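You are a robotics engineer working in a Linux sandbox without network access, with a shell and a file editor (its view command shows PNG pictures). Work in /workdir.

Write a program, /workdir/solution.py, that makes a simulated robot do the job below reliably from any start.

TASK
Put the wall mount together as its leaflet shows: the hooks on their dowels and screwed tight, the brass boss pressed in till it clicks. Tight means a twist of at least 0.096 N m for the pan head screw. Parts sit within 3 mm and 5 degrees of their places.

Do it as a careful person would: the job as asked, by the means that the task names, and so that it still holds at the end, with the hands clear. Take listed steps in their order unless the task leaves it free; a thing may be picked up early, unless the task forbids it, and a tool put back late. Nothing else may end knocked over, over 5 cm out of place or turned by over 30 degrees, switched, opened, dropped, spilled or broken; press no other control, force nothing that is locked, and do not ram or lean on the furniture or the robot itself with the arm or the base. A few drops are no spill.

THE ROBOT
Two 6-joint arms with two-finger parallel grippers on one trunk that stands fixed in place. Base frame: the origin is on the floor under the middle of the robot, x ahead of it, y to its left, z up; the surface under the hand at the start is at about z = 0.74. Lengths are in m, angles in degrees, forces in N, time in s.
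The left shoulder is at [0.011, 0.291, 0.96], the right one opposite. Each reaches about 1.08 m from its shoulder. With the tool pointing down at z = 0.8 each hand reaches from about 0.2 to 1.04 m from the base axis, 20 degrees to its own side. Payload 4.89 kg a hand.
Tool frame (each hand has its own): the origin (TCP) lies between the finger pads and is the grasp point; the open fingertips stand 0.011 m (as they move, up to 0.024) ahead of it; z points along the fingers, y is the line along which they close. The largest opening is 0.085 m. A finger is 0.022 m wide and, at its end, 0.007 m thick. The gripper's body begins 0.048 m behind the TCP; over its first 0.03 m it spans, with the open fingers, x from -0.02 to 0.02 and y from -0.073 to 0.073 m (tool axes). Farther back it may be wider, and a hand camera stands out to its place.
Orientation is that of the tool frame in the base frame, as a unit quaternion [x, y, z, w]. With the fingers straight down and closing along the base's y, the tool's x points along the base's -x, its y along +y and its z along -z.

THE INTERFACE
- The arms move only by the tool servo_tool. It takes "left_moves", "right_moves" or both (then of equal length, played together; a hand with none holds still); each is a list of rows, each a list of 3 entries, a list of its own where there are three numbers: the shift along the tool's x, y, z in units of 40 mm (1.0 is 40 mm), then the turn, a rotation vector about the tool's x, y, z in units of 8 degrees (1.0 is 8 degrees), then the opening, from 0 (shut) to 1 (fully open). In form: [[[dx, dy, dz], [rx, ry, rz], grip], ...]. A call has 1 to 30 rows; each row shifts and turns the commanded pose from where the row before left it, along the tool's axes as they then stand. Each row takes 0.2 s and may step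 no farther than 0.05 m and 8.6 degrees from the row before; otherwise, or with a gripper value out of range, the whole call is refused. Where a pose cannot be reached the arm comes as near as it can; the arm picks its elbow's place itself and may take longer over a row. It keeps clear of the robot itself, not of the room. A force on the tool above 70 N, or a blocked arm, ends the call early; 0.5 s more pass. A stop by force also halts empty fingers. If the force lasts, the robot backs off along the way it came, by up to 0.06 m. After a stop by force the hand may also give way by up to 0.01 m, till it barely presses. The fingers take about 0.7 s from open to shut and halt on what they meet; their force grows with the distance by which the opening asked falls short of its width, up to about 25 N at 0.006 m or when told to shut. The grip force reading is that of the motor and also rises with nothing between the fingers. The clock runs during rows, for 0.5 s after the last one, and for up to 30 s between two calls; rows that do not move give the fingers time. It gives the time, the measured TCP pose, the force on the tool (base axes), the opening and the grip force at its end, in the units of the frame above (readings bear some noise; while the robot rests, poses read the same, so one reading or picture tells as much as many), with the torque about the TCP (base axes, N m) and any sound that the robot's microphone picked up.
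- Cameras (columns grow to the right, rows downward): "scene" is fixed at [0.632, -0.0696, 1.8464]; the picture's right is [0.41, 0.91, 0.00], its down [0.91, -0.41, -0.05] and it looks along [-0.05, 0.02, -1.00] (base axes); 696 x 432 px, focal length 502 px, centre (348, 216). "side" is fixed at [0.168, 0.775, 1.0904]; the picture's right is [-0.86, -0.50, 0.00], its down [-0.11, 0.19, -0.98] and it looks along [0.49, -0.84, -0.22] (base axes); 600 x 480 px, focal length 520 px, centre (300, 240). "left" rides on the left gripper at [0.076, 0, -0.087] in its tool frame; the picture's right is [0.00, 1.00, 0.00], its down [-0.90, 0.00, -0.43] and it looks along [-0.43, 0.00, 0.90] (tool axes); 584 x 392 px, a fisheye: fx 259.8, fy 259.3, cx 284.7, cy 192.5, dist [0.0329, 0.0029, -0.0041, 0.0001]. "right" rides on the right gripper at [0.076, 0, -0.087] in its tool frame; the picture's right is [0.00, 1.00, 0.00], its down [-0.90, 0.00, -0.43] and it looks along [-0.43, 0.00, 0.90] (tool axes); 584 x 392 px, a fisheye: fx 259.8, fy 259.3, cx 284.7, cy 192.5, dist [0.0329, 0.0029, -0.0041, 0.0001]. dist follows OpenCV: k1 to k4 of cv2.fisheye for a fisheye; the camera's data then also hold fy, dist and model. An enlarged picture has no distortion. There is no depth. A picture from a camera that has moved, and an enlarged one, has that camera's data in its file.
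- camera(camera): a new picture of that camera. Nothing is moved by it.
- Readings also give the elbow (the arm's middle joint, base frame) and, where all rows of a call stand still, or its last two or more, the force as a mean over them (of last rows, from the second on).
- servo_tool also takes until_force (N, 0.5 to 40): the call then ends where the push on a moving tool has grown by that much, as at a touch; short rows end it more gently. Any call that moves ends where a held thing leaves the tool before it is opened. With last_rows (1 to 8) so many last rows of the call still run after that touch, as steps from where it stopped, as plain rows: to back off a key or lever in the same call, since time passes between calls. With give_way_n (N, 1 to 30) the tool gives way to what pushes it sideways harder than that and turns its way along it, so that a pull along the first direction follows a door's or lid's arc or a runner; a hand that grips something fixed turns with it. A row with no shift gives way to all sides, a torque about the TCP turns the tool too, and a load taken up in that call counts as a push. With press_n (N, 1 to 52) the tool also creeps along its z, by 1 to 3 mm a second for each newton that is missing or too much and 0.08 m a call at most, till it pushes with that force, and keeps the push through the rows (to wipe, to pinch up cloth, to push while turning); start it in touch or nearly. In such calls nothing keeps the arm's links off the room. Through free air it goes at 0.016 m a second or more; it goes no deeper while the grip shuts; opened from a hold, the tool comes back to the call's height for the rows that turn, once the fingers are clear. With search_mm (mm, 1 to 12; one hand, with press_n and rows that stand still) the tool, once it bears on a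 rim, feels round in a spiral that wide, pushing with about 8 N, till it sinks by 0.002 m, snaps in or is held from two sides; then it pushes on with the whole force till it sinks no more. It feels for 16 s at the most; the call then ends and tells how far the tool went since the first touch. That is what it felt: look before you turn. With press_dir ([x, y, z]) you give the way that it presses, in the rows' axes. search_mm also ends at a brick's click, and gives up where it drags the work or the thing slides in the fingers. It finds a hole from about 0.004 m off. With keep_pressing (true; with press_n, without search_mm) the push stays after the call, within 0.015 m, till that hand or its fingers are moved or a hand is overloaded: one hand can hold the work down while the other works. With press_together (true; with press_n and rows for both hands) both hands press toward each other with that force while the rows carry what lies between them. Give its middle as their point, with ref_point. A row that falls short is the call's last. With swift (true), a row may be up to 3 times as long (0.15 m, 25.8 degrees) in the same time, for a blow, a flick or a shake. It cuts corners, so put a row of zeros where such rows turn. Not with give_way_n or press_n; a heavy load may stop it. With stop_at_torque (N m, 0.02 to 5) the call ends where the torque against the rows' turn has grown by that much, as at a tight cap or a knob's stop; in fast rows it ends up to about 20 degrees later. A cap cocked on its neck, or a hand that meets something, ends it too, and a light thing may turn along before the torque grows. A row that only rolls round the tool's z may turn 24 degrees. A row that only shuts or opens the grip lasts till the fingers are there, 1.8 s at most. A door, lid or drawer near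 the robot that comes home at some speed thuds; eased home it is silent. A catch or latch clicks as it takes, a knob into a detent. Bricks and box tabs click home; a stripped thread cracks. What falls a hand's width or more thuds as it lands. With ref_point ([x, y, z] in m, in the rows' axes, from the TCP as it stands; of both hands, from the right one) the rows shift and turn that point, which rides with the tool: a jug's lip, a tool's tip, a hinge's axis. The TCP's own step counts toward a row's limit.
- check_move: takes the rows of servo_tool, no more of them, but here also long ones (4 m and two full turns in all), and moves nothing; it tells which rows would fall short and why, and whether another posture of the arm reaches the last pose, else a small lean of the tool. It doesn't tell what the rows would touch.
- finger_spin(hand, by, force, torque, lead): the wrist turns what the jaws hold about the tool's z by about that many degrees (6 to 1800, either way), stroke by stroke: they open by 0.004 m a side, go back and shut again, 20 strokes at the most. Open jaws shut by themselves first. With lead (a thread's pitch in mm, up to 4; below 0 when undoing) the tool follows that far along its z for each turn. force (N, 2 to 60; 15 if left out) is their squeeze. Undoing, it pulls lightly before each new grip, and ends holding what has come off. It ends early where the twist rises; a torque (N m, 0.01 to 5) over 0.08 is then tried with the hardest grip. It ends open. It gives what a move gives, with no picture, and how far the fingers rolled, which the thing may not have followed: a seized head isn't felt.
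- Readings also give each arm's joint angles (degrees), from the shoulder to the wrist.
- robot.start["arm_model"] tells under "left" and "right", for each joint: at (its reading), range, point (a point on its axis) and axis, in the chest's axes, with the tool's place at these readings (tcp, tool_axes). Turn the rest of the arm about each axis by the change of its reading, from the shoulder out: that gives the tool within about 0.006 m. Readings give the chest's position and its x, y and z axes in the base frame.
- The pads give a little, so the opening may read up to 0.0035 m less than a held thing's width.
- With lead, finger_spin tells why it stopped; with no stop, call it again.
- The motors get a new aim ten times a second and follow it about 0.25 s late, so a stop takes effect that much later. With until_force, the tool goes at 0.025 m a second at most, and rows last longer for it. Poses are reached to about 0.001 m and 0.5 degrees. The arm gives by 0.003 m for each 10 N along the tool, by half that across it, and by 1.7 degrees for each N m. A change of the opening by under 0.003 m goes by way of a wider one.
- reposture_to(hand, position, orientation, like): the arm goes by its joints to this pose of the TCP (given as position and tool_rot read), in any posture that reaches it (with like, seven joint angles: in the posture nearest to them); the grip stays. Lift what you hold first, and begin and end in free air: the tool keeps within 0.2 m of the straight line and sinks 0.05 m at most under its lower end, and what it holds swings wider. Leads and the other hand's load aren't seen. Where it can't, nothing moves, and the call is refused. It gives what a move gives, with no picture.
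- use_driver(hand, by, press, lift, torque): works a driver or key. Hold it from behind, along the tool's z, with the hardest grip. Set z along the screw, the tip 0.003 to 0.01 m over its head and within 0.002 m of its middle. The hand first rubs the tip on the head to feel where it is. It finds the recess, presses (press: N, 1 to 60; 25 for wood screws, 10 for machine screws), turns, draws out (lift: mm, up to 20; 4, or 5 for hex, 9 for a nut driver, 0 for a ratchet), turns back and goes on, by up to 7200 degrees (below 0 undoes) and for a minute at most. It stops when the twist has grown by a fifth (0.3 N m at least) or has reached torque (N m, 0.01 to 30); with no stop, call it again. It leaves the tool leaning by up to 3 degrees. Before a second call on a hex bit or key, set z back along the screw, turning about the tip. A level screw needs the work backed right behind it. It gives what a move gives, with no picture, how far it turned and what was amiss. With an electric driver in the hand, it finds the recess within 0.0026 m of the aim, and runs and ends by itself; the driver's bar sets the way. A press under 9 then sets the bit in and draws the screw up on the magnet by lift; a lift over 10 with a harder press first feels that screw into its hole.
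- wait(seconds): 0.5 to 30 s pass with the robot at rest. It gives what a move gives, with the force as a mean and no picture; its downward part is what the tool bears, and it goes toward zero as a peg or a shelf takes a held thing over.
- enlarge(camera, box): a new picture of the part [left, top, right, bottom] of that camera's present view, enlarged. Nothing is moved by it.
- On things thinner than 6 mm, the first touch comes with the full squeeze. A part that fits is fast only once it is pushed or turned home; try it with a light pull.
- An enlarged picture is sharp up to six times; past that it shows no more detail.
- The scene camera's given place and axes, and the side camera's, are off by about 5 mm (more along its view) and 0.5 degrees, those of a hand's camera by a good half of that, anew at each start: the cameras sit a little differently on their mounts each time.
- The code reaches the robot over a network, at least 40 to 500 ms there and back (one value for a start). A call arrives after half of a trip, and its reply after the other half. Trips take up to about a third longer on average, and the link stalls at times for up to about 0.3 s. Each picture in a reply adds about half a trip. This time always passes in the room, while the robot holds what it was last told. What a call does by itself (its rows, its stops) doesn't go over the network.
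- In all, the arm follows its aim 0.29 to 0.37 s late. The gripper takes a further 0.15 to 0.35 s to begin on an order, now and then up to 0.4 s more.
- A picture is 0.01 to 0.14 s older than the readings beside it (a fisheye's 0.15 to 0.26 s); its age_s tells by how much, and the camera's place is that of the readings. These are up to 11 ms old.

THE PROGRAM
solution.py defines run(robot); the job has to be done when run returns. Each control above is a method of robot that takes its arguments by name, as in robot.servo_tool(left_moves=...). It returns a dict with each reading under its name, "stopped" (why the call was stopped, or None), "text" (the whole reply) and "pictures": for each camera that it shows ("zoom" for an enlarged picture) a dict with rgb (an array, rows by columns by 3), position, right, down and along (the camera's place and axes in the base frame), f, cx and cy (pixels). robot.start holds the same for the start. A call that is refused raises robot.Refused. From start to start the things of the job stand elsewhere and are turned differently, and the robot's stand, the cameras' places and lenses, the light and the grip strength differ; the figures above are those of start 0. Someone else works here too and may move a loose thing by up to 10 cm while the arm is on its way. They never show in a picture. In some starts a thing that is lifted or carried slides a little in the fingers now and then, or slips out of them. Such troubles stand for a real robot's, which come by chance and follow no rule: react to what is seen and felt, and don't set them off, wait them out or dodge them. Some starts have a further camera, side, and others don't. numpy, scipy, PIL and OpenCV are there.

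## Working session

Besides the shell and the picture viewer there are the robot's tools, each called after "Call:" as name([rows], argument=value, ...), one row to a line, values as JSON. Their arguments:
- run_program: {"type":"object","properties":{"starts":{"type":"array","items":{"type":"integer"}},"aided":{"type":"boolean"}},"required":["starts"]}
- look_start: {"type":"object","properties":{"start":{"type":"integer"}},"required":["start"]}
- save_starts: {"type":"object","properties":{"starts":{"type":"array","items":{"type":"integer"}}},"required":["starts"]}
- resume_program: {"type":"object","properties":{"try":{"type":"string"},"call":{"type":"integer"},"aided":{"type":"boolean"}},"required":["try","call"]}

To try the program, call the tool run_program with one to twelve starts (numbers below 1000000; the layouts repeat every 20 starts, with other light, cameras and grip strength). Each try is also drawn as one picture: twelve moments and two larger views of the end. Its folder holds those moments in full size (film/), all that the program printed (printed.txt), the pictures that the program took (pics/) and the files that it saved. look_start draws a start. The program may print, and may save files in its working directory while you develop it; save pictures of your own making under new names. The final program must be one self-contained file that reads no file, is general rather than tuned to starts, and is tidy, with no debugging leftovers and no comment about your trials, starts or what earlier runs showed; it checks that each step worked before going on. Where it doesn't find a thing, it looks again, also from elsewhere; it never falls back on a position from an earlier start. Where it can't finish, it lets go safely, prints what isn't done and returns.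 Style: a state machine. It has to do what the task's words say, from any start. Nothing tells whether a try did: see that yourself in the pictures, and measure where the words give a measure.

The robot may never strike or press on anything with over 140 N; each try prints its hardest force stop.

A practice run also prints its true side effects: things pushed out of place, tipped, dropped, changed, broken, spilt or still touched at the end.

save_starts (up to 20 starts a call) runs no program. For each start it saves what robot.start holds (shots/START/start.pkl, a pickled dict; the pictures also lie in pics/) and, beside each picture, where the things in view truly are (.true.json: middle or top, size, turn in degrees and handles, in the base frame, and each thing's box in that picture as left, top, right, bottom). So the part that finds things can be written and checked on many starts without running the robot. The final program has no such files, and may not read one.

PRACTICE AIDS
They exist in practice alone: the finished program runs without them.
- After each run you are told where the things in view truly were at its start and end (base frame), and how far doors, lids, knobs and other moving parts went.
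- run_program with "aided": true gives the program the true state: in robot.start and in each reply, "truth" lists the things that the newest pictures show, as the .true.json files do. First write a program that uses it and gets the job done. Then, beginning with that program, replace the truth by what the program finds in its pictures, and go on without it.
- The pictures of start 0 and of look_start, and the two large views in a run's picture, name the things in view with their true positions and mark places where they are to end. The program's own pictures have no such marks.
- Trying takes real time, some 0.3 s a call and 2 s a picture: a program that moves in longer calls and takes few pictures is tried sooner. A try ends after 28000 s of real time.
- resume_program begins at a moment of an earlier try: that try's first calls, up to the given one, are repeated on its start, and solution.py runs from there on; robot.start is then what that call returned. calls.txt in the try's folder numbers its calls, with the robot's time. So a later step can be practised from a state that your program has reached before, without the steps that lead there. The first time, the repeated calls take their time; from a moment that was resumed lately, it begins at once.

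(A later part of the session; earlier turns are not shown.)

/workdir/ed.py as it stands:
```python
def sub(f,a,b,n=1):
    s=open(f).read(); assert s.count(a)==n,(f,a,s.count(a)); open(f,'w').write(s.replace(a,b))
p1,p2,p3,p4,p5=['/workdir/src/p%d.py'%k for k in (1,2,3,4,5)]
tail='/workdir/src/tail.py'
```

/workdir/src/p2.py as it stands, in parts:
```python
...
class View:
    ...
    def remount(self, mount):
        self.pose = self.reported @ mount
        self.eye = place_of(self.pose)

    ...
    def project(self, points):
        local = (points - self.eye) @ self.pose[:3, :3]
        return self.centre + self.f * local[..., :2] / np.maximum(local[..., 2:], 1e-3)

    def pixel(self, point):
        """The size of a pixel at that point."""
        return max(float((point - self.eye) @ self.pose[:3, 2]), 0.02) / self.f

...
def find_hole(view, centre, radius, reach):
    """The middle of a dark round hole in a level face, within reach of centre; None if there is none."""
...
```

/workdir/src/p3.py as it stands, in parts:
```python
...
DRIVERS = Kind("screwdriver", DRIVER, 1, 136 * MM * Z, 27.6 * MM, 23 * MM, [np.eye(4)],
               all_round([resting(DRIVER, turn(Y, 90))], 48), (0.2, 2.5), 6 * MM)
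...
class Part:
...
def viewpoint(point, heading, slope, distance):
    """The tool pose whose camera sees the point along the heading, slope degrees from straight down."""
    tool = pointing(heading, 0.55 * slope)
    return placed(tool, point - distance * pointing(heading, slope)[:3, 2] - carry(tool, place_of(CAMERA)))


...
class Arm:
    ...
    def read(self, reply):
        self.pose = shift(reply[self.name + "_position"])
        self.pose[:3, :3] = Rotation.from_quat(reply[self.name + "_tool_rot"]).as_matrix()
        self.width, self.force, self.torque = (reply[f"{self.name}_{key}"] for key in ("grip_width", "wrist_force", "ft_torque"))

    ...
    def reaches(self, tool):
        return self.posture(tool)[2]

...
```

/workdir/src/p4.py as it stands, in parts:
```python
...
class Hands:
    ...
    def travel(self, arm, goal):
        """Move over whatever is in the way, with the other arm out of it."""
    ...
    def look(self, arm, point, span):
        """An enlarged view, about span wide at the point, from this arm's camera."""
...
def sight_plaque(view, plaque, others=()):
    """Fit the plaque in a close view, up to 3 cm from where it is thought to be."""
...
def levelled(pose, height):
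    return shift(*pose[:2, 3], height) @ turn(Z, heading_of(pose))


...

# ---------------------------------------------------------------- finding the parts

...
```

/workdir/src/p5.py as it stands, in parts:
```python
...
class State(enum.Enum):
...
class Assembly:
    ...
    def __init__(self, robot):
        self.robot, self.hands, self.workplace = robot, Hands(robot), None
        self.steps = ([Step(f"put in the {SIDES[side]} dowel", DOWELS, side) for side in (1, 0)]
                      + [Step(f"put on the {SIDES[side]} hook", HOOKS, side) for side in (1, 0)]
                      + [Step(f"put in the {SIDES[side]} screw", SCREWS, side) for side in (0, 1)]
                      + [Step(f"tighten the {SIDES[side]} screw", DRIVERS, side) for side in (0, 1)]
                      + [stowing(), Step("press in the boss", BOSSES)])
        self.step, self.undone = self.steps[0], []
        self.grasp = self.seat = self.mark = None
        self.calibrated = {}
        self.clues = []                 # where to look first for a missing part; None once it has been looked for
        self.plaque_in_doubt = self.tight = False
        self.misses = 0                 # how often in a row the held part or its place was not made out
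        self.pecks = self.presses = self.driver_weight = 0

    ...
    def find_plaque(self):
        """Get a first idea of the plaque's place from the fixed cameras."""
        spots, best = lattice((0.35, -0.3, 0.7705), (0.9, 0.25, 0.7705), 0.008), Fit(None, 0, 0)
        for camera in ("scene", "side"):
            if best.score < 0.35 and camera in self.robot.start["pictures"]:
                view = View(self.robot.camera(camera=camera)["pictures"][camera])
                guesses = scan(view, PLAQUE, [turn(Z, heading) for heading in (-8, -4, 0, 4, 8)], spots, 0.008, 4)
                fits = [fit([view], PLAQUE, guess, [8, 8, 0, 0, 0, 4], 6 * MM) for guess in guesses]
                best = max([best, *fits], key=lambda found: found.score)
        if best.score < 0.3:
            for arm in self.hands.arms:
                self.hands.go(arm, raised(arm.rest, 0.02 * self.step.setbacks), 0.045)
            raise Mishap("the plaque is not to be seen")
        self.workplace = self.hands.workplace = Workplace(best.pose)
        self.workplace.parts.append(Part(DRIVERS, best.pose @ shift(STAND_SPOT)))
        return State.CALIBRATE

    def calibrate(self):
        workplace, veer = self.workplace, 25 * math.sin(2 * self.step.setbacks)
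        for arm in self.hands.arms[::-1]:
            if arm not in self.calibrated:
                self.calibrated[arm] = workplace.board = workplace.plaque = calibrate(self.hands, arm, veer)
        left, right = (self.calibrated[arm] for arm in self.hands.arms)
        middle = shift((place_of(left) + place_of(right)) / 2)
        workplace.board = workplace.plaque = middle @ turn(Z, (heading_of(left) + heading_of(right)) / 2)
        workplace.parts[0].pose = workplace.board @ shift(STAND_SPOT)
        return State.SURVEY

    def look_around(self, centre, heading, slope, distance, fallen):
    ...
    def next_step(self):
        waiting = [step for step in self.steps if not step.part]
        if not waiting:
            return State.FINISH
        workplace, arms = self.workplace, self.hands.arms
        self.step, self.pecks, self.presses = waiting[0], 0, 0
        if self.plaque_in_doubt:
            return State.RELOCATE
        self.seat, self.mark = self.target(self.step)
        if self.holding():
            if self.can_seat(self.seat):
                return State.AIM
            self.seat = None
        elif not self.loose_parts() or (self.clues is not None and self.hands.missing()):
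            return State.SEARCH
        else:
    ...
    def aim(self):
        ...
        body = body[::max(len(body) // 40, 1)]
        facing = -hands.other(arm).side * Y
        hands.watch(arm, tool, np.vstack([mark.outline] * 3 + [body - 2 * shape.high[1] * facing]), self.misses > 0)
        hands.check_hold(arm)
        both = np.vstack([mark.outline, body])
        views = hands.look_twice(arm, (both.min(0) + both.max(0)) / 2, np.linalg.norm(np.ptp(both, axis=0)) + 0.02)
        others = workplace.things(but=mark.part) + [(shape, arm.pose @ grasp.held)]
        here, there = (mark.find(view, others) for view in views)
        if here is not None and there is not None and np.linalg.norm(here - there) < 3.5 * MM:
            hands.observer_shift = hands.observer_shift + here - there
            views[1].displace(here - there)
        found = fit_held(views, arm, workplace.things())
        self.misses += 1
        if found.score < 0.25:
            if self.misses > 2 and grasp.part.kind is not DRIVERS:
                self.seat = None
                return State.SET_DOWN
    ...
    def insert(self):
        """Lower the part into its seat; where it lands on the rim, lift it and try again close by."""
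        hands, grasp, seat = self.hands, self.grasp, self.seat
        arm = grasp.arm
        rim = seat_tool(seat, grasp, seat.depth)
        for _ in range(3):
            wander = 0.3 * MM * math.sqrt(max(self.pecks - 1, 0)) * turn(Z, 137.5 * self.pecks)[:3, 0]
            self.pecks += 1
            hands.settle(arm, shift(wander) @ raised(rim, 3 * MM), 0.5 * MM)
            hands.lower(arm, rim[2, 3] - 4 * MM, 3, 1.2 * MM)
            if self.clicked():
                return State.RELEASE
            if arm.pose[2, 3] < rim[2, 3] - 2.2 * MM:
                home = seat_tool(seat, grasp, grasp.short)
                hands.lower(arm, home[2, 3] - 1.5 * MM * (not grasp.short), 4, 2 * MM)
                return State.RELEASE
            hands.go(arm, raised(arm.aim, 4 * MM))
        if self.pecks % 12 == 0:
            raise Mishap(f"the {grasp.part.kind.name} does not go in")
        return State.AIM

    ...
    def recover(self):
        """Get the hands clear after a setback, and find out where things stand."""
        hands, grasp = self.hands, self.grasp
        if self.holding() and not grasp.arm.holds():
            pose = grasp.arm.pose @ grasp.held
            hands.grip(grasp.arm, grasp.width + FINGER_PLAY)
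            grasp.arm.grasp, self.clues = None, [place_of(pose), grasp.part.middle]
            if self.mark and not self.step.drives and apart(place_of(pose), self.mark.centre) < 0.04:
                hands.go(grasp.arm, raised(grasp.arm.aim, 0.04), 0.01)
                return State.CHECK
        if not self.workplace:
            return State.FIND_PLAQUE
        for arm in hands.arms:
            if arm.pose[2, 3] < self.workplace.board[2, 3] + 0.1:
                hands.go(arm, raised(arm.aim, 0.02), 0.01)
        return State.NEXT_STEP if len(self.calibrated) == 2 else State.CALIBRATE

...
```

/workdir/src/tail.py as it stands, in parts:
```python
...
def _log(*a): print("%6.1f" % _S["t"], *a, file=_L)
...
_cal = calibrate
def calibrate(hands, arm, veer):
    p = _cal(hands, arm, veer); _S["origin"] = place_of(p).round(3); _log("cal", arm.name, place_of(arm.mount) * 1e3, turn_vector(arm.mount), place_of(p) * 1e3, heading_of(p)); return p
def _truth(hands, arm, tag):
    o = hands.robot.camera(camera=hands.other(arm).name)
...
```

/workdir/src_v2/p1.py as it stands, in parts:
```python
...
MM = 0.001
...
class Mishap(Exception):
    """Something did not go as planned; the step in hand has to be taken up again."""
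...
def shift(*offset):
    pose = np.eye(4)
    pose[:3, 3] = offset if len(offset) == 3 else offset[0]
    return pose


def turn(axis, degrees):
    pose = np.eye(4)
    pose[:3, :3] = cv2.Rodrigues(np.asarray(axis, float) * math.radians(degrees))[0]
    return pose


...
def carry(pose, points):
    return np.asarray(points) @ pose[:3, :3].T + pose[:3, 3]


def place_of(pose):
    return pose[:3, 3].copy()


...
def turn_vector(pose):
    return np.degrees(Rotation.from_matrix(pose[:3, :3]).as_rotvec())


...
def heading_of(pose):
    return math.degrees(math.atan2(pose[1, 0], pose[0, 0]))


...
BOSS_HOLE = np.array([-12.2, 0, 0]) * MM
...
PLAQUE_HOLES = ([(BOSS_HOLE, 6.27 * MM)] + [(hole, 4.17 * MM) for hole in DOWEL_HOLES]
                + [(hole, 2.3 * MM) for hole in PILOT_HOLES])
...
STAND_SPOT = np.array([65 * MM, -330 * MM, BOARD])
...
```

```bash
cd /workdir && for s in 22 23 25 26 27; do echo == $s; awk '/== AIM put in the .* screw/{f=1} /== (INSERT|RECOVER|RELEASE)/{f=0} f && /mark|fit_held/' runs/016_start$s/log.txt | head -9 | cut -c1-170; grep "fit_seated HOOK" runs/016_start$s/log.txt | cut -c1-150;  grep "fit_seated SCREW" runs/016_start$s/log.txt | cut -c1-150; done
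```

```text
== 22
 279.1       mark 47 (array([0.31, 1.09, 0.  ]), array([-40.96,  74.29,  13.01]))
 279.1       mark 48 (array([ 1.63, -1.42,  0.  ]), array([-39.63,  71.78,  13.01]))
 279.1       fit fit_held SCREW [47, 48] 0.46 seen 0.55 at [-41.87  73.43  26.63] d [-0.76  0.3  -0.65] dr [-0.29  2.5   0.02]
 313.2       mark 49 (array([ 0.02, -0.45,  0.  ]), array([-40.94,  73.84,  13.01]))
 313.2       mark 50 (array([-0.15, -0.17,  0.  ]), array([-41.11,  74.12,  13.01]))
 313.2       fit fit_held SCREW [49, 50] 0.46 seen 0.57 at [-42.23  74.88  29.44] d [-0.2  -0.43  0.21] dr [-1.96  0.33  0.03]
 345.3       mark 51 (array([0.2 , 0.02, 0.  ]), array([-40.73,  73.86,  13.01]))
 345.3       mark 52 (array([ 0.11, -0.1 ,  0.  ]), array([-40.83,  73.74,  13.01]))
 345.3       fit fit_held SCREW [51, 52] 0.44 seen 0.57 at [-41.    72.73  29.05] d [0.25 0.16 0.08] dr [-0.13 -0.29  0.  ]
 201.9       fit fit_seated HOOK [37, 38] 0.64 seen 1.00 at [  3.91 -71.98   2.13] d [ 0.24 -0.35  1.25] dr [-0.03  0.17  0.29]
 247.1       fit fit_seated HOOK [43, 44] 0.62 seen 1.00 at [ 3.7  72.89  1.88] d [0.33 0.5  1.  ] dr [-0.1   0.17 -0.44]
 369.4       fit fit_seated SCREW [53, 54] 0.66 seen 0.73 at [-41.21  72.93  -0.16] d [-0.47 -0.94 -2.17] dr [ 0.24 -0.49  0.  ]
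 410.1       fit fit_seated SCREW [59, 60] 0.64 seen 0.72 at [-42.38 -72.43   0.21] d [ 0.36 -0.12 -2.05] dr [-0.51  1.19 -0.  ]
 619.4       fit fit_seated SCREW [69, 70] 0.62 seen 1.00 at [-41.75  71.74 -11.25] d [-0.49 -1.47 -0.26] dr [0.41 0.36 0.  ]
 820.2       fit fit_seated SCREW [77, 78] 0.69 seen 1.00 at [-41.87 -72.42 -10.83] d [-0.81 -0.16 -0.09] dr [0.24 0.14 0.  ]
== 23
 238.8       mark 47 (array([-0.45,  0.77,  0.  ]), array([-41.96,  74.01,  11.96]))
 238.8       mark 48 (array([-0.15, -1.84,  0.  ]), array([-41.66,  71.39,  11.96]))
 238.8       fit fit_held SCREW [47, 48] 0.75 seen 0.54 at [-40.36  73.94  29.39] d [ 0.49 -0.61  0.45] dr [-2.39 -0.83 -0.07]
 271.4       mark 53 (array([-0.55, -0.33,  0.  ]), array([-42.35, -71.93,  12.22]))
 271.4       mark 54 (array([-0.75, -0.93,  0.  ]), array([-42.55, -72.53,  12.22]))
 271.4       fit fit_held SCREW [53, 54] 0.78 seen 0.57 at [-42.77 -71.19  28.26] d [1.01 0.42 1.03] dr [-0.02 -1.13  0.  ]
 174.5       fit fit_seated HOOK [37, 38] 0.63 seen 1.00 at [  3.09 -71.47   0.79] d [-0.54 -0.5   0.85] dr [0.11 0.55 0.18]
 211.6       fit fit_seated HOOK [43, 44] 0.60 seen 1.00 at [ 3.35 72.94  0.41] d [-0.81  0.15  0.48] dr [ 0.05  0.7  -0.34]
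 255.3       fit fit_seated SCREW [49, 50] 0.68 seen 0.73 at [-42.13  72.78  -0.89] d [-0.17 -1.22 -1.85] dr [-0.41  0.05  0.  ]
 288.5       fit fit_seated SCREW [55, 56] 0.59 seen 0.72 at [-42.17 -71.98  -1.16] d [ 0.17 -0.05 -2.37] dr [-0.36 -1.08 -0.  ]
 494.4       fit fit_seated SCREW [65, 66] 0.59 seen 1.00 at [-43.04  72.31 -11.63] d [-1.53 -0.92  0.4 ] dr [-0.4   0.89  0.  ]
 665.2       fit fit_seated SCREW [73, 74] 0.67 seen 1.00 at [-42.67 -71.64 -12.43] d [-0.87 -0.04 -0.64] dr [ 0.55  0.48 -0.  ]
== 25
 265.1       mark 47 (array([1.93, 0.69, 0.  ]), array([-41.52,  72.8 ,  11.52]))
 265.1       mark 48 (array([-0.18, -0.49,  0.  ]), array([-43.63,  71.62,  11.52]))
 265.1       fit fit_held SCREW [47, 48] 0.73 seen 0.55 at [-44.34  72.64  27.06] d [0.33 0.88 0.2 ] dr [ 1.3  -0.41  0.03]
 296.8       mark 53 (array([-0.04,  0.65,  0.  ]), array([-41.51, -70.41,  11.62]))
 296.8       mark 54 (array([0.81, 0.52, 0.  ]), array([-40.66, -70.54,  11.62]))
 296.8       fit fit_held SCREW [53, 54] 0.71 seen 0.57 at [-39.74 -72.69  27.28] d [ 0.69 -0.59  0.22] dr [-2.69 -0.94  0.08]
 191.0       fit fit_seated HOOK [37, 38] 0.59 seen 1.00 at [  3.46 -70.7    0.36] d [-0.43  0.7   0.5 ] dr [0.2  0.33 0.11]
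 236.0       fit fit_seated HOOK [43, 44] 0.58 seen 1.00 at [ 1.48 72.4   0.22] d [-0.62  0.09  0.36] dr [-0.03  0.38  0.09]
 281.0       fit fit_seated SCREW [49, 50] 0.63 seen 0.73 at [-40.93  72.61  -1.63] d [ 0.58 -0.19 -2.14] dr [-0.41 -0.08 -0.  ]
 308.7       fit fit_seated SCREW [55, 56] 0.61 seen 0.73 at [-40.33 -71.22  -1.72] d [ 1.17 -0.81 -2.34] dr [ 0.   -0.45  0.  ]
 512.7       fit fit_seated SCREW [65, 66] 0.46 seen 1.00 at [-41.91  73.29 -11.38] d [1.53 1.18 1.1 ] dr [ 0.2   0.37 -0.  ]
 676.7       fit fit_seated SCREW [73, 74] 0.60 seen 1.00 at [-40.79 -71.16 -12.64] d [ 0.68 -0.1  -0.25] dr [ 0.57 -0.11  0.  ]
== 26
1377.5       mark 129 (array([ 0.32, -0.74,  0.  ]), array([-39.87,  71.77,  11.65]))
1377.5       mark 130 (array([-3.01, -0.9 ,  0.  ]), array([-43.2 ,  71.61,  11.65]))
1377.5       fit fit_held SCREW [129, 130] 0.78 seen 0.54 at [-38.17  72.31  27.42] d [ 0.43 -0.26  0.07] dr [-0.32 -0.74 -0.02]
1405.2       mark 135 (array([ 0.22, -1.13,  0.  ]), array([-39.19, -71.72,  10.38]))
1405.2       mark 136 (array([-4.58, -3.67,  0.  ]), array([-43.99, -74.26,  10.38]))
1405.2       fit fit_held SCREW [135, 136] 0.47 seen 0.56 at [-44.09 -71.54  26.67] d [-3.23 -0.67  0.92] dr [-0.36  5.6   0.  ]
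1428.7       mark 137 (array([0.44, 0.19, 0.  ]), array([-38.75, -71.53,  10.38]))
1428.7       mark 138 (array([-4.58, -2.62,  0.  ]), array([-43.77, -74.34,  10.38]))
1428.7       fit fit_held SCREW [137, 138] 0.48 seen 0.57 at [-39.74 -71.22  26.85] d [-0.4   0.16  0.24] dr [-0.05 -0.55  0.03]
 198.1       fit fit_seated HOOK [37, 38] 0.54 seen 0.98 at [  5.67 -71.64  -0.2 ] d [ 0.04 -0.66 -0.25] dr [-0.09 -0.53 -0.78]
1350.0       fit fit_seated HOOK [125, 126] 0.58 seen 1.00 at [ 4.74 71.98  0.39] d [-0.67 -0.37  0.34] dr [-0.4   0.34 -0.04]
1389.5       fit fit_seated SCREW [131, 132] 0.58 seen 0.73 at [-41.32  71.48  -1.39] d [-1.45 -0.29 -2.04] dr [-0.81  2.03 -0.  ]
== 27
 258.3       mark 47 (array([ 1.18, -0.21,  0.  ]), array([-38.95,  71.8 ,  11.47]))
 258.3       mark 48 (array([-1.24,  1.76,  0.  ]), array([-41.37,  73.77,  11.47]))
 258.3       fit fit_held SCREW [47, 48] 0.78 seen 0.54 at [-39.96  71.55  28.93] d [ 0.37 -0.04  1.24] dr [ 0.82 -0.05  0.02]
 288.8       mark 53 (array([ 1.41, -0.5 ,  0.  ]), array([-39.81, -71.93,  11.4 ]))
 288.8       mark 54 (array([ 1.13, -1.06,  0.  ]), array([-40.09, -72.49,  11.4 ]))
 288.8       fit fit_held SCREW [53, 54] 0.76 seen 0.57 at [-41.36 -71.6   26.18] d [0.5  0.03 0.29] dr [ 0.26 -0.79  0.03]
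 190.2       fit fit_seated HOOK [37, 38] 0.60 seen 1.00 at [  3.72 -71.     0.14] d [-0.43  0.15  0.65] dr [0.16 0.33 0.51]
 226.3       fit fit_seated HOOK [43, 44] 0.61 seen 0.99 at [ 4.76 71.9   0.02] d [ 0.11 -0.5   0.53] dr [-0.1   0.57 -0.12]
 273.0       fit fit_seated SCREW [49, 50] 0.68 seen 0.73 at [-39.46  71.63  -1.65] d [-0.51 -0.18 -2.12] dr [-0.59  0.65 -0.  ]
 308.1       fit fit_seated SCREW [55, 56] 0.63 seen 0.72 at [-39.34 -72.29  -1.87] d [ 0.47 -0.36 -2.27] dr [-0.09 -1.01 -0.  ]
 540.2       fit fit_seated SCREW [65, 66] 0.58 seen 1.00 at [-40.52  72.02 -12.67] d [-0.39  0.   -0.14] dr [0.08 0.64 0.  ]
 751.1       fit fit_seated SCREW [73, 74] 0.67 seen 1.00 at [-40.19 -72.49 -12.76] d [ 1.03 -1.06 -0.17] dr [-0.45  0.08 -0.  ]
```

```bash
cd /workdir && cp -r src src_v3 && cat > e1.py <<'E'
from ed import *
s=open(p4).read()
a=s.index('def calibrate(hands, arm, veer):'); b=s.index('# ---------------------------------------------------------------- finding the parts')
s=s[:a]+'''def sight_holes(hands, arm, veer):
    """See the plaque's holes with this arm's camera from several sides: (view, holes, where it shows them)."""
    workplace, sightings = hands.workplace, []
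    for heading, slope, distance in ((-70, 45, 0.26), (0, 15, 0.22), (55, 35, 0.23), (0, 48, 0.25),
                                     (-35, 25, 0.27), (-100, 30, 0.24)):
        centre = carry(workplace.plaque, BOSS_HOLE)
        goal = viewpoint(centre, arm.side * heading + veer, slope, distance)
        if len(sightings) == 4 or not arm.reaches(goal):
            continue
        hands.travel(arm, goal)
        view = hands.look(arm, centre, 0.2)
        found = sight_plaque(view, workplace.plaque)
        if found.score < 0.25:
            continue
        workplace.lay(levelled(found.pose, workplace.plaque[2, 3]))
        pairs = [(hole, find_hole(view, carry(found.pose, hole), radius, 2.5 * MM)) for hole, radius in PLAQUE_HOLES]
        pairs = np.array([(hole, seen) for hole, seen in pairs if seen is not None])
        if len(pairs) > 1:
            sightings.append((view, pairs[:, 0], view.project(pairs[:, 1])))
    if sum(len(holes) for _, holes, _ in sightings) < 11:
        raise Mishap(f"the {arm.name} camera shows too few of the plaque's holes")
    return sightings


def calibrate(sightings, plaque):
    """How each arm's camera sits on its hand and where the plaque lies, so that all sightings agree."""

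    def unpacked(x):
        mounts = [shift(mount[:3] * MM) @ turn(mount[3:], 1) for mount in x[4:].reshape(2, 6)]
        return dict(zip(sightings, mounts)), shift(x[:3] * MM) @ plaque @ turn(Z, x[3])

    def misfit(x):
        mounts, pose = unpacked(x)
        errors = [x[2:3], x[4:] / ((3, 3, 5, 0.3, 0.3, 0.3) * 2)]
        for arm, mount in mounts.items():
            for view, holes, uv in sightings[arm]:
                view.remount(mount)
                error = (view.project(carry(pose, holes)) - uv) * view.pixel(place_of(pose))
                # What all holes of a view have in common is mostly the arm's play, and counts for less.
                errors.append((error - 0.8 * error.mean(0)).ravel() / (0.12 * MM))
        return np.concatenate(errors)

    return unpacked(least_squares(misfit, np.zeros(16), loss="soft_l1").x)


'''+s[b:]
open(p4,'w').write(s)
sub(p5,'''        for arm in self.hands.arms[::-1]:
            if arm not in self.calibrated:
                self.calibrated[arm] = workplace.board = workplace.plaque = calibrate(self.hands, arm, veer)
        left, right = (self.calibrated[arm] for arm in self.hands.arms)
        middle = shift((place_of(left) + place_of(right)) / 2)
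        workplace.board = workplace.plaque = middle @ turn(Z, (heading_of(left) + heading_of(right)) / 2)
        workplace.parts[0].pose = workplace.board @ shift(STAND_SPOT)
        return State.SURVEY
''','''        for arm in self.hands.arms[::-1]:
            if arm not in self.sightings:
                self.sightings[arm] = sight_holes(self.hands, arm, veer)
        mounts, plaque = calibrate(self.sightings, workplace.plaque)
        for arm, mount in mounts.items():
            arm.mount = mount
        workplace.lay(plaque)
        return State.SURVEY
''')
sub(p5,'self.calibrated = {}','self.sightings = {}             # of the plaque\'s holes, by arm')
sub(p5,'len(self.calibrated) == 2','len(self.sightings) == 2')
sub(p5,'''        self.workplace.parts.append(Part(DRIVERS, best.pose @ shift(STAND_SPOT)))
''','')
sub(p5,'np.linalg.norm(here - there) < 3.5 * MM','np.linalg.norm(here - there) < 7 * MM')
sub(p5,'''        self.step, self.pecks, self.presses = waiting[0], 0, 0
''','''        self.step, self.pecks, self.presses = waiting[0], 0, 0
        self.hands.observer_shift = np.zeros(3)
''')
sub(p5,'''        if self.pecks % 12 == 0:
''','''        self.misses = int(self.pecks % 6 == 0)
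        if self.pecks % 12 == 0:
''')
sub(tail,'''def calibrate(hands, arm, veer):
    p = _cal(hands, arm, veer); _S["origin"] = place_of(p).round(3); _log("cal", arm.name, place_of(arm.mount) * 1e3, turn_vector(arm.mount), place_of(p) * 1e3, heading_of(p)); return p
''','''def calibrate(sightings, plaque):
    m, p = _cal(sightings, plaque); _S["origin"] = place_of(p).round(3)
    for arm in m: _log("cal", arm.name, place_of(m[arm]) * 1e3, turn_vector(m[arm]), place_of(p) * 1e3, heading_of(p))
    return m, p
''')
E
python3 e1.py; sed -n 1,112p src/p3.py
```

```text
# ---------------------------------------------------------------- the parts and the workplace

def resting(shape, pose):
    """The shape turned as in the pose, with its middle over the origin and its lowest point on the level z = 0."""
    x, y, _ = carry(pose, shape.middle)
    return shift(-x, -y, -carry(pose, shape.points)[:, 2].min()) @ pose


def all_round(poses, count):
    return [turn(Z, 360 * k / count) @ pose for pose in poses for k in range(count)]


@dataclass(frozen=True, eq=False)
class Kind:
    name: str
    shape: Shape
    count: int
    hold: np.ndarray    # the point between the pads
    width: float        # across the pads
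    bite: float         # how far the fingertips reach past that point
    standing: list      # its poses on a level support
    fallen: list
    redness: tuple      # its colour against the board's
    grain: float        # the step of the search for it
    round: bool = True


DOWELS = Kind("dowel", DOWEL, 2, 26 * MM * Z, 8 * MM, 7.5 * MM, [np.eye(4)],
              all_round([resting(DOWEL, turn(Y, 90))], 24)[:12], (-0.25, 0.25), 2 * MM)
HOOKS = Kind("hook", HOOK, 2, np.array([-2, 0, 59]) * MM, 19 * MM, 15 * MM, all_round([resting(HOOK, np.eye(4))], 36),
             all_round([resting(HOOK, turn(X, 90)), resting(HOOK, turn(X, -90))], 36), (-0.25, 0.3), 5 * MM, round=False)
SCREWS = Kind("screw", SCREW, 2, 25.5 * MM * Z, 8.9 * MM, 5 * MM, [np.eye(4)],
              all_round([resting(SCREW, turn(Y, 85.2))], 24), (-0.9, 0.05), 2 * MM)
BOSSES = Kind("boss", BOSS, 1, 13.5 * MM * Z, 36 * MM, 6.5 * MM, [np.eye(4)],
              all_round([resting(BOSS, turn(Y, 35)), resting(BOSS, turn(Y, 90))], 18) + [resting(BOSS, turn(Y, 180))],
              (0.2, 2.0), 3 * MM)
DRIVERS = Kind("screwdriver", DRIVER, 1, 136 * MM * Z, 27.6 * MM, 23 * MM, [np.eye(4)],
               all_round([resting(DRIVER, turn(Y, 90))], 48), (0.2, 2.5), 6 * MM)
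KINDS = (DRIVERS, HOOKS, BOSSES, DOWELS, SCREWS)

# A fallen hook is taken across its waist, its foot, its height or its sides: point, line of closing, width, bite.
HOOK_PINCHES = [(np.array([-3.7, 0, 42]) * MM, turn(Y, 4)[:3, 0], 24 * MM, 2.5 * MM),
                (np.array([-45, 0, 5.5]) * MM, Z, 11 * MM, 5 * MM),
                (np.array([6, 0, 35.85]) * MM, Z, 71.7 * MM, 5 * MM),
                (HOOKS.hold, Y, HOOKS.width, 6 * MM)]


@dataclass(eq=False)
class Part:
    kind: Kind
    pose: np.ndarray
    loose: bool = True

    @property
    def middle(self):
        return carry(self.pose, self.kind.shape.middle)

    @property
    def upright(self):
        return tilt_of(self.pose) < 12

    @property
    def level_lines(self):
        """Level lines across its axis."""
        axis = self.pose[:3, 2]
        lines = [np.cross(Z, axis)] if abs(axis[2]) < 0.99 else np.cross(ring_of(6), axis)
        return unit(np.array(lines))


class Workplace:
    """What is known to stand where. A part in a hand is not in it."""

    def __init__(self, plaque):
        self.board = self.plaque = plaque
        self.parts = []

    def things(self, but=None):
        return ([(PLAQUE, self.plaque)] + [(shape, self.board @ shift(spot)) for shape, spot in FIXTURES]
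                + [(part.kind.shape, part.pose) for part in self.parts if part is not but])

    def cloud(self, but=None):
        return np.vstack([carry(self.board, LEAFLET)] + [carry(pose, shape.cloud) for shape, pose in self.things(but)])

    def floor(self, points):
        """The height of the table, the board or the plaque under each point."""
        local = carry(inverse(self.board), points)[..., :2]
        on_board = ((local > BOARD_SPAN[0]) & (local < BOARD_SPAN[1])).all(-1)
        on_plaque = PLAQUE.inside(carry(inverse(self.plaque), points) * [1, 1, 0] - 8 * MM * Z)
        return self.board[2, 3] + np.where(on_plaque, 0, np.where(on_board, BOARD, TABLE))

    def spots(self, centre, reach, step):
        """Places around the centre where a loose thing could rest."""
        spots = centre + lattice((-reach, -reach, 0), (reach, reach, 0), step)
        spots[:, 2] = self.floor(spots)
        return spots

    def free_spots(self, part, near):
        """Places on the board with room to put the part down, the best first."""
        spots = carry(self.board, lattice((-0.14, -0.36, BOARD), (0.1, 0.36, BOARD), 0.04))
        room = np.linalg.norm(spots[:, None, :2] - self.cloud(but=part)[:, :2], axis=2).min(1)
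        merit = np.minimum(room, part.kind.shape.radius + 0.035) - 0.05 * np.linalg.norm(spots - near, axis=1)
        return spots[np.argsort(-merit)[:4]]


# ---------------------------------------------------------------- the arms

UPPER_ARM, FOREARM, WRIST_SIDE, WRIST_LINK, WRIST_TO_TOOL = 0.425, 0.392, 0.134, 0.1, 0.242
LINK_RADIUS = 0.07
GIVE = 0.3 * MM     # along the tool, for each newton
CAMERA = shift(0.076, 0, -0.087) @ turn(Y, -25.45) @ turn(Z, 90)
```

```bash
cd /workdir && sed -n 215,440p src/p3.py; cat sm.py
```

```text
            near = ((local > boxes[:, 0].min(0) - 0.03) & (local < boxes[:, 1].max(0) + 0.03)).all(1)
            corners = carry(pose, box_corners(boxes))
            gap = min(gap, box_gaps(local[near], boxes).min())
            height = min(height, (corners[:, 2] - self.floor(corners)).min())
        links = arm.posture(tool)[0][:4]
        return min(gap, np.linalg.norm(self.tall[:, None] - links, axis=2).min() - LINK_RADIUS), height

    def leeway(self, arm, tool, opening, rise):
        """The least distance to a thing for a hand that goes straight up from this pose; below 0 if it can't."""
        poses = [raised(tool, height) for height in np.arange(0, rise + 0.02, 0.02).clip(max=rise)]
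        if not (arm.reaches(poses[0]) and arm.reaches(poses[-1])):
            return -1.0
        least = 1.0
        for pose in poses:
            gap, height = self.gaps(arm, pose, opening)
            if height < 0.4 * MM or gap <= 0:
                return -1.0
            least = min(least, gap)
        return least

    def route(self, arm, goal):
        """Stretches of a way to the goal, on which a load goes round tall things if it can; None if there is none."""
        line = np.array([arm.aim] + arm.between(arm.aim, goal, 0.016, 4.0))
        bow = np.sin(np.linspace(0, np.pi, len(line)))[:, None] * np.cross(Z, line[-1, :3, 3] - line[0, :3, 3])
        best, least = None, math.inf
        for share in (0, -0.2, 0.2, -0.4, 0.4) if arm.grasp else (0,):
            verge = line[:, :3, 3] + share * bow + 0.04 * unit(share * bow)
            if share and self.floor(verge[1:-1]).min(initial=math.inf) < self.board_level - MM:
                continue
            way = self.over(arm, [shift(share * offset) @ pose for pose, offset in zip(line, bow)])
            cost = max(pose[2, 3] for pose in way) + 0.06 * abs(share) if way else math.inf
            if cost < least:
                best, least = way, cost
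        return best

    def over(self, arm, line, clearance=0.015):
        """Stretches of a way along the line that keeps as low as the things allow; None if there is none."""
        opening = max(arm.width, arm.opening)
        lifts = np.zeros(len(line))
        for k, pose in enumerate(line):
            while min(self.gaps(arm, raised(pose, lifts[k]), opening, loaded=True)) < clearance:
                lifts[k] += 0.008
                if lifts[k] > 0.4:
                    return None
        lifts = maximum_filter1d(lifts, 3)
        for first, last in itertools.combinations(range(len(line)), 2):
            chord = np.linspace(lifts[first], lifts[last], last - first + 1)
            lifts[first:last + 1] = np.maximum(lifts[first:last + 1], chord)
        across = [raised(pose, lift) for pose, lift in zip(line, lifts)]
        if not all(arm.reaches(pose) for pose in across[3:]):
            return None
        rows = [across[0]]
        for before, pose in zip(across, across[1:]):
            step = inverse(rows[-1]) @ pose
            if np.linalg.norm(place_of(step)) > 0.0495 or np.linalg.norm(turn_vector(step)) > 8.4:
                rows += arm.between(rows[-1], before, 0.0499, 8.5)
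        rows += arm.between(rows[-1], across[-1], 0.0499, 8.5)
        up = arm.between(arm.aim, across[0], 0.025, 8) if lifts[0] else []
        down = [across[-1]] + arm.between(across[-1], line[-1], 0.02, 8) if lifts[-1] else []
        return up + rows[not up:] + down


def too_close(arm, poses, other, other_pose):
    """Whether one arm, going through these poses, would crowd the other."""
    balls = np.vstack([arm.body(pose) for pose in poses])
    return np.linalg.norm(balls[:, None] - other.body(other_pose), axis=2).min() < 2 * LINK_RADIUS + 0.04


# ---------------------------------------------------------------- grasps

FINGER_PLAY = 11 * MM


@dataclass
class Seat:
    """Where a part goes: its pose at home, and how far it slides down to get there."""
    pose: np.ndarray
    depth: float
    least: float        # it may be let go once it is in this far
    lean: float = 62    # the most that the hand may lean there
    spins: list = range(0, 360, 15)


@dataclass
class Grasp:
    arm: Arm
    part: Part
    held: np.ndarray    # the part's pose in the tool frame
    point: np.ndarray   # the point of the part between the pads
    width: float
    overlap: float      # how far the hand must rise for the fingertips to clear the part
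    cost: float
    spin: float = 0.0   # how the part is turned about its axis at the seat
    short: float = 0.0  # how far above home the fingers must let go

    @property
    def tool(self):
        """The tool's pose at the part where it lies."""
        return self.part.pose @ inverse(self.held)

    @property
    def hover(self):
        return max(self.overlap + 0.02, 0.045)


def pinches(part):
    """Ways to have the part between the pads: the point held, the line of closing, the width there, and the bite."""
    kind, (_, sideways, axis) = part.kind, part.pose[:3, :3].T
    if part.upright:
        closings = ring_of(24)[:12] @ part.pose[:3, :3].T if kind.round else [sideways]
        return [(kind.hold, closing, kind.width, kind.bite) for closing in closings]
    if kind is HOOKS:
        return [(point, part.pose[:3, :3] @ line, width, bite) for point, line, width, bite in HOOK_PINCHES]
    level = part.level_lines[0]
    ways = [(kind.hold, line, kind.width, kind.bite) for line in part.level_lines]
    if kind is BOSSES:
        ways += [(kind.hold, carry(turn(axis, angle), level), kind.width, kind.bite) for angle in (-25, 25)]
    elif kind is DRIVERS:
        ways += [(kind.hold + along * MM * Z, level, kind.width, kind.bite) for along in (-22, 14)]
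        ways += [(along * MM * Z, level, 5.5 * MM, 5 * MM) for along in (62, 40)]
    else:
        ways.append((kind.shape.middle, axis, kind.shape.high[2], kind.bite))
    return ways


def holds(part, floor):
    """Tool poses that have the part between the pads, with the point held, the width across it and how askew they are."""
    leans = range(-45, 46, 15) if part.upright else np.arange(-60, 61, 7.5)
    for (hold, line, width, bite), sign, lean in itertools.product(pinches(part), (1, -1), leans):
        point, closing = carry(part.pose, hold), sign * line
        bite = min(bite, point[2] - floor - abs(closing[2]) * (width + FINGER_PLAY) / 2 - 0.8 * MM)
        ahead = -part.pose[:3, 2] if part.upright else unit(closing[2] * closing - Z)
        tool = np.eye(4)
        tool[:3, :3] = np.stack([np.cross(closing, ahead), closing, ahead], 1)
        tool = tool @ turn(Y, lean)
        sine, cosine = math.sin(math.radians(lean)), math.cos(math.radians(lean))
        side = -np.sign(lean) * max(min(11 * MM - 0.5 * bite / max(abs(sine), 1e-6), 8 * MM), 0)
        within = (bite - (11 * MM - abs(side)) * abs(sine)) / cosine
        askew = abs(lean) + 100 * abs(closing[2]) + 0.3 * np.linalg.norm(hold - part.kind.hold) / MM
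        if bite > MM and abs(closing[2]) < 0.75:
            yield placed(tool, point - carry(tool, (side, 0, fingertip(width) - within))), hold, width, askew


def seat_tool(seat, grasp, above=0.0):
    return raised(seat.pose, above) @ turn(Z, grasp.spin) @ inverse(grasp.held)


def awkwardness(arm, tool):
    """Grows as the hand turns from straight ahead and the arm stretches."""
    links, spin, _ = arm.posture(tool)
    return 0.04 * abs(spin) + 12 * apart(links[0], arm.base)


def complete(grasp, seat, room):
    """Settle how the grasp meets the seat; False if it can't."""
    arm, lean = grasp.arm, tilt_of(seat_tool(seat, grasp) @ DOWN)
    if lean > seat.lean:
        return False
    options = []
    for grasp.spin in seat.spins:
        if arm.reaches(seat_tool(seat, grasp, seat.depth + 0.03)):
            options.append((awkwardness(arm, seat_tool(seat, grasp)), grasp.spin))
    for wanted in (3 * MM, 1 * MM):
        for grasp.short in np.arange(0, seat.depth - seat.least + 1e-6, 2 * MM):
            for cost, grasp.spin in sorted(options):
                tool = seat_tool(seat, grasp, grasp.short)
                if room.leeway(arm, tool, grasp.width + FINGER_PLAY, seat.depth - grasp.short + 0.03) >= 0 \
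                        and room.gaps(arm, raised(tool, 2 * MM), grasp.width + FINGER_PLAY)[0] > wanted:
                    grasp.cost += cost + lean + 2 * grasp.short / MM
                    return True
    return False


def grasps(workplace, arms, parts):
    """The ways to take one of the parts, the handiest first, each with the room that it leaves the fingers."""
    options, room = [], Room(workplace)
    for part in parts:
        top = carry(part.pose, part.kind.shape.cloud)[:, 2].max()
        for tool, point, width, askew in holds(part, workplace.floor(part.middle)):
            overlap = top - carry(tool, box_corners(hand_boxes(width)[:2]))[:, 2].min()
            options += [Grasp(arm, part, inverse(tool) @ part.pose, point, width, overlap, awkwardness(arm, tool) + 2 * askew)
                        for arm in arms if arm.reaches(tool)]
    for grasp in sorted(options, key=lambda grasp: grasp.cost):
        leeway = room.leeway(grasp.arm, grasp.tool, grasp.width + FINGER_PLAY, grasp.hover)
        if leeway > 1.5 * MM:
            yield grasp, leeway


def plan_grasp(workplace, arms, parts, seat):
    """The best way to take one of the parts to the seat in one grasp; None if there is none."""
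    rooms, best = {part: Room(workplace, but=part) for part in parts}, None
    for grasp, leeway in grasps(workplace, arms, parts):
        if best and grasp.cost + 9 > best.cost:
            break
        part, eye = grasp.part, place_of(raised(grasp.tool, grasp.hover) @ CAMERA)
        unseen = hidden(carry(part.pose, part.kind.shape.cloud[::5]), eye, workplace.things(but=part)).mean()
        grasp.cost += 30 * unseen + 8 * max(4.5 - leeway / MM, 0)
        if complete(grasp, seat, rooms[part]) and (not best or grasp.cost < best.cost):
            best = grasp
    return best


def rest_at(spot, part, pose):
    """The seat on a free spot for a part that is turned as in this pose."""
    return Seat(shift(spot) @ resting(part.kind.shape, pose), 0, 0, spins=[0])


def plan_relay(workplace, arms, parts, seat):
    """A grasp, and a place to put its part down where it lies better for the seat; None if there is none."""
    for part in parts:
        options, room = [grasp for grasp, _ in grasps(workplace, arms, [part])], Room(workplace, but=part)
        poses, tilt = [part.pose], tilt_of(part.pose)
        righting = part.kind is BOSSES and tilt > 55
        if righting:
            poses = [turn(line, less - tilt) @ part.pose for less in (35, 65, 90) for line in part.level_lines]
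        for pose, spot, heading in itertools.product(poses, workplace.free_spots(part, part.middle), range(0, 360, 45)):
            rest = rest_at(spot, part, turn(Z, heading) @ pose)
            grasp = next((grasp for grasp in options if complete(grasp, rest, room)), None)
            if grasp and (righting or plan_grasp(workplace, arms, [Part(part.kind, rest.pose)], seat)):
                return grasp, rest
    return None
"""summary of run logs: python3 sm.py 010 [start]"""
import sys, glob, re
for d in sorted(glob.glob("runs/%s_start%s" % (sys.argv[1], sys.argv[2] if len(sys.argv) > 2 else "*")), key=lambda d: int(d.split("start")[1])):
    print("=====", d)
    cur, line = None, ""
    for l in open(d + "/log.txt"):
        t = l[:6].strip(); b = l[7:].strip()
        m = re.match(r"== (\w+) (.*)", b)
        if m:
            if m[1] not in ("NEXT_STEP",) and m[2] != cur:
                if line: print(line)
                cur = m[2]; line = "%4.0f %s:" % (float(t), " ".join(cur.split()[-2:]))
            if m[1] != "NEXT_STEP": line += " " + m[1][:3]
        elif b.startswith("PRINT"): line += " [[" + b.split(": ", 1)[-1] + "]]"
        elif b.startswith("fit fit_held"):
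            m = re.search(r"\] (\S+) seen \S+ at .* d \[(.*)\] dr \[(.*)\]", b); d_ = [float(x) for x in m[2].split()]; r_ = [float(x) for x in m[3].split()]
            if not line.endswith(")"): line += "(%s d%.0f r%.0f)" % (m[1], sum(x * x for x in d_) ** .5, sum(x * x for x in r_) ** .5)
            else: line = line[:-1] + "+)" if not line.endswith("+)") else line
        elif b.startswith("mark") and "None" in b: line += "?"
        elif "'until_force': 3}" in b: line += "."
        elif "use_dr" in b and b.startswith("#"): line += " %s" % (re.search(r"'turned': (-?\d+)", b) or "00")[1] + ("!" + re.search(r"'stopped': '([^']*)", b)[1][4:14] if "stopped" in b else "")
        elif b.startswith("hang"): line += " h" + b.split()[1]
        if "'heard'" in b: line += " <" + re.search(r"'heard': '([^']*)", b)[1] + ">"
        if "Traceback" in b: line += " TRACEBACK"
    print(line, "END", t)
```

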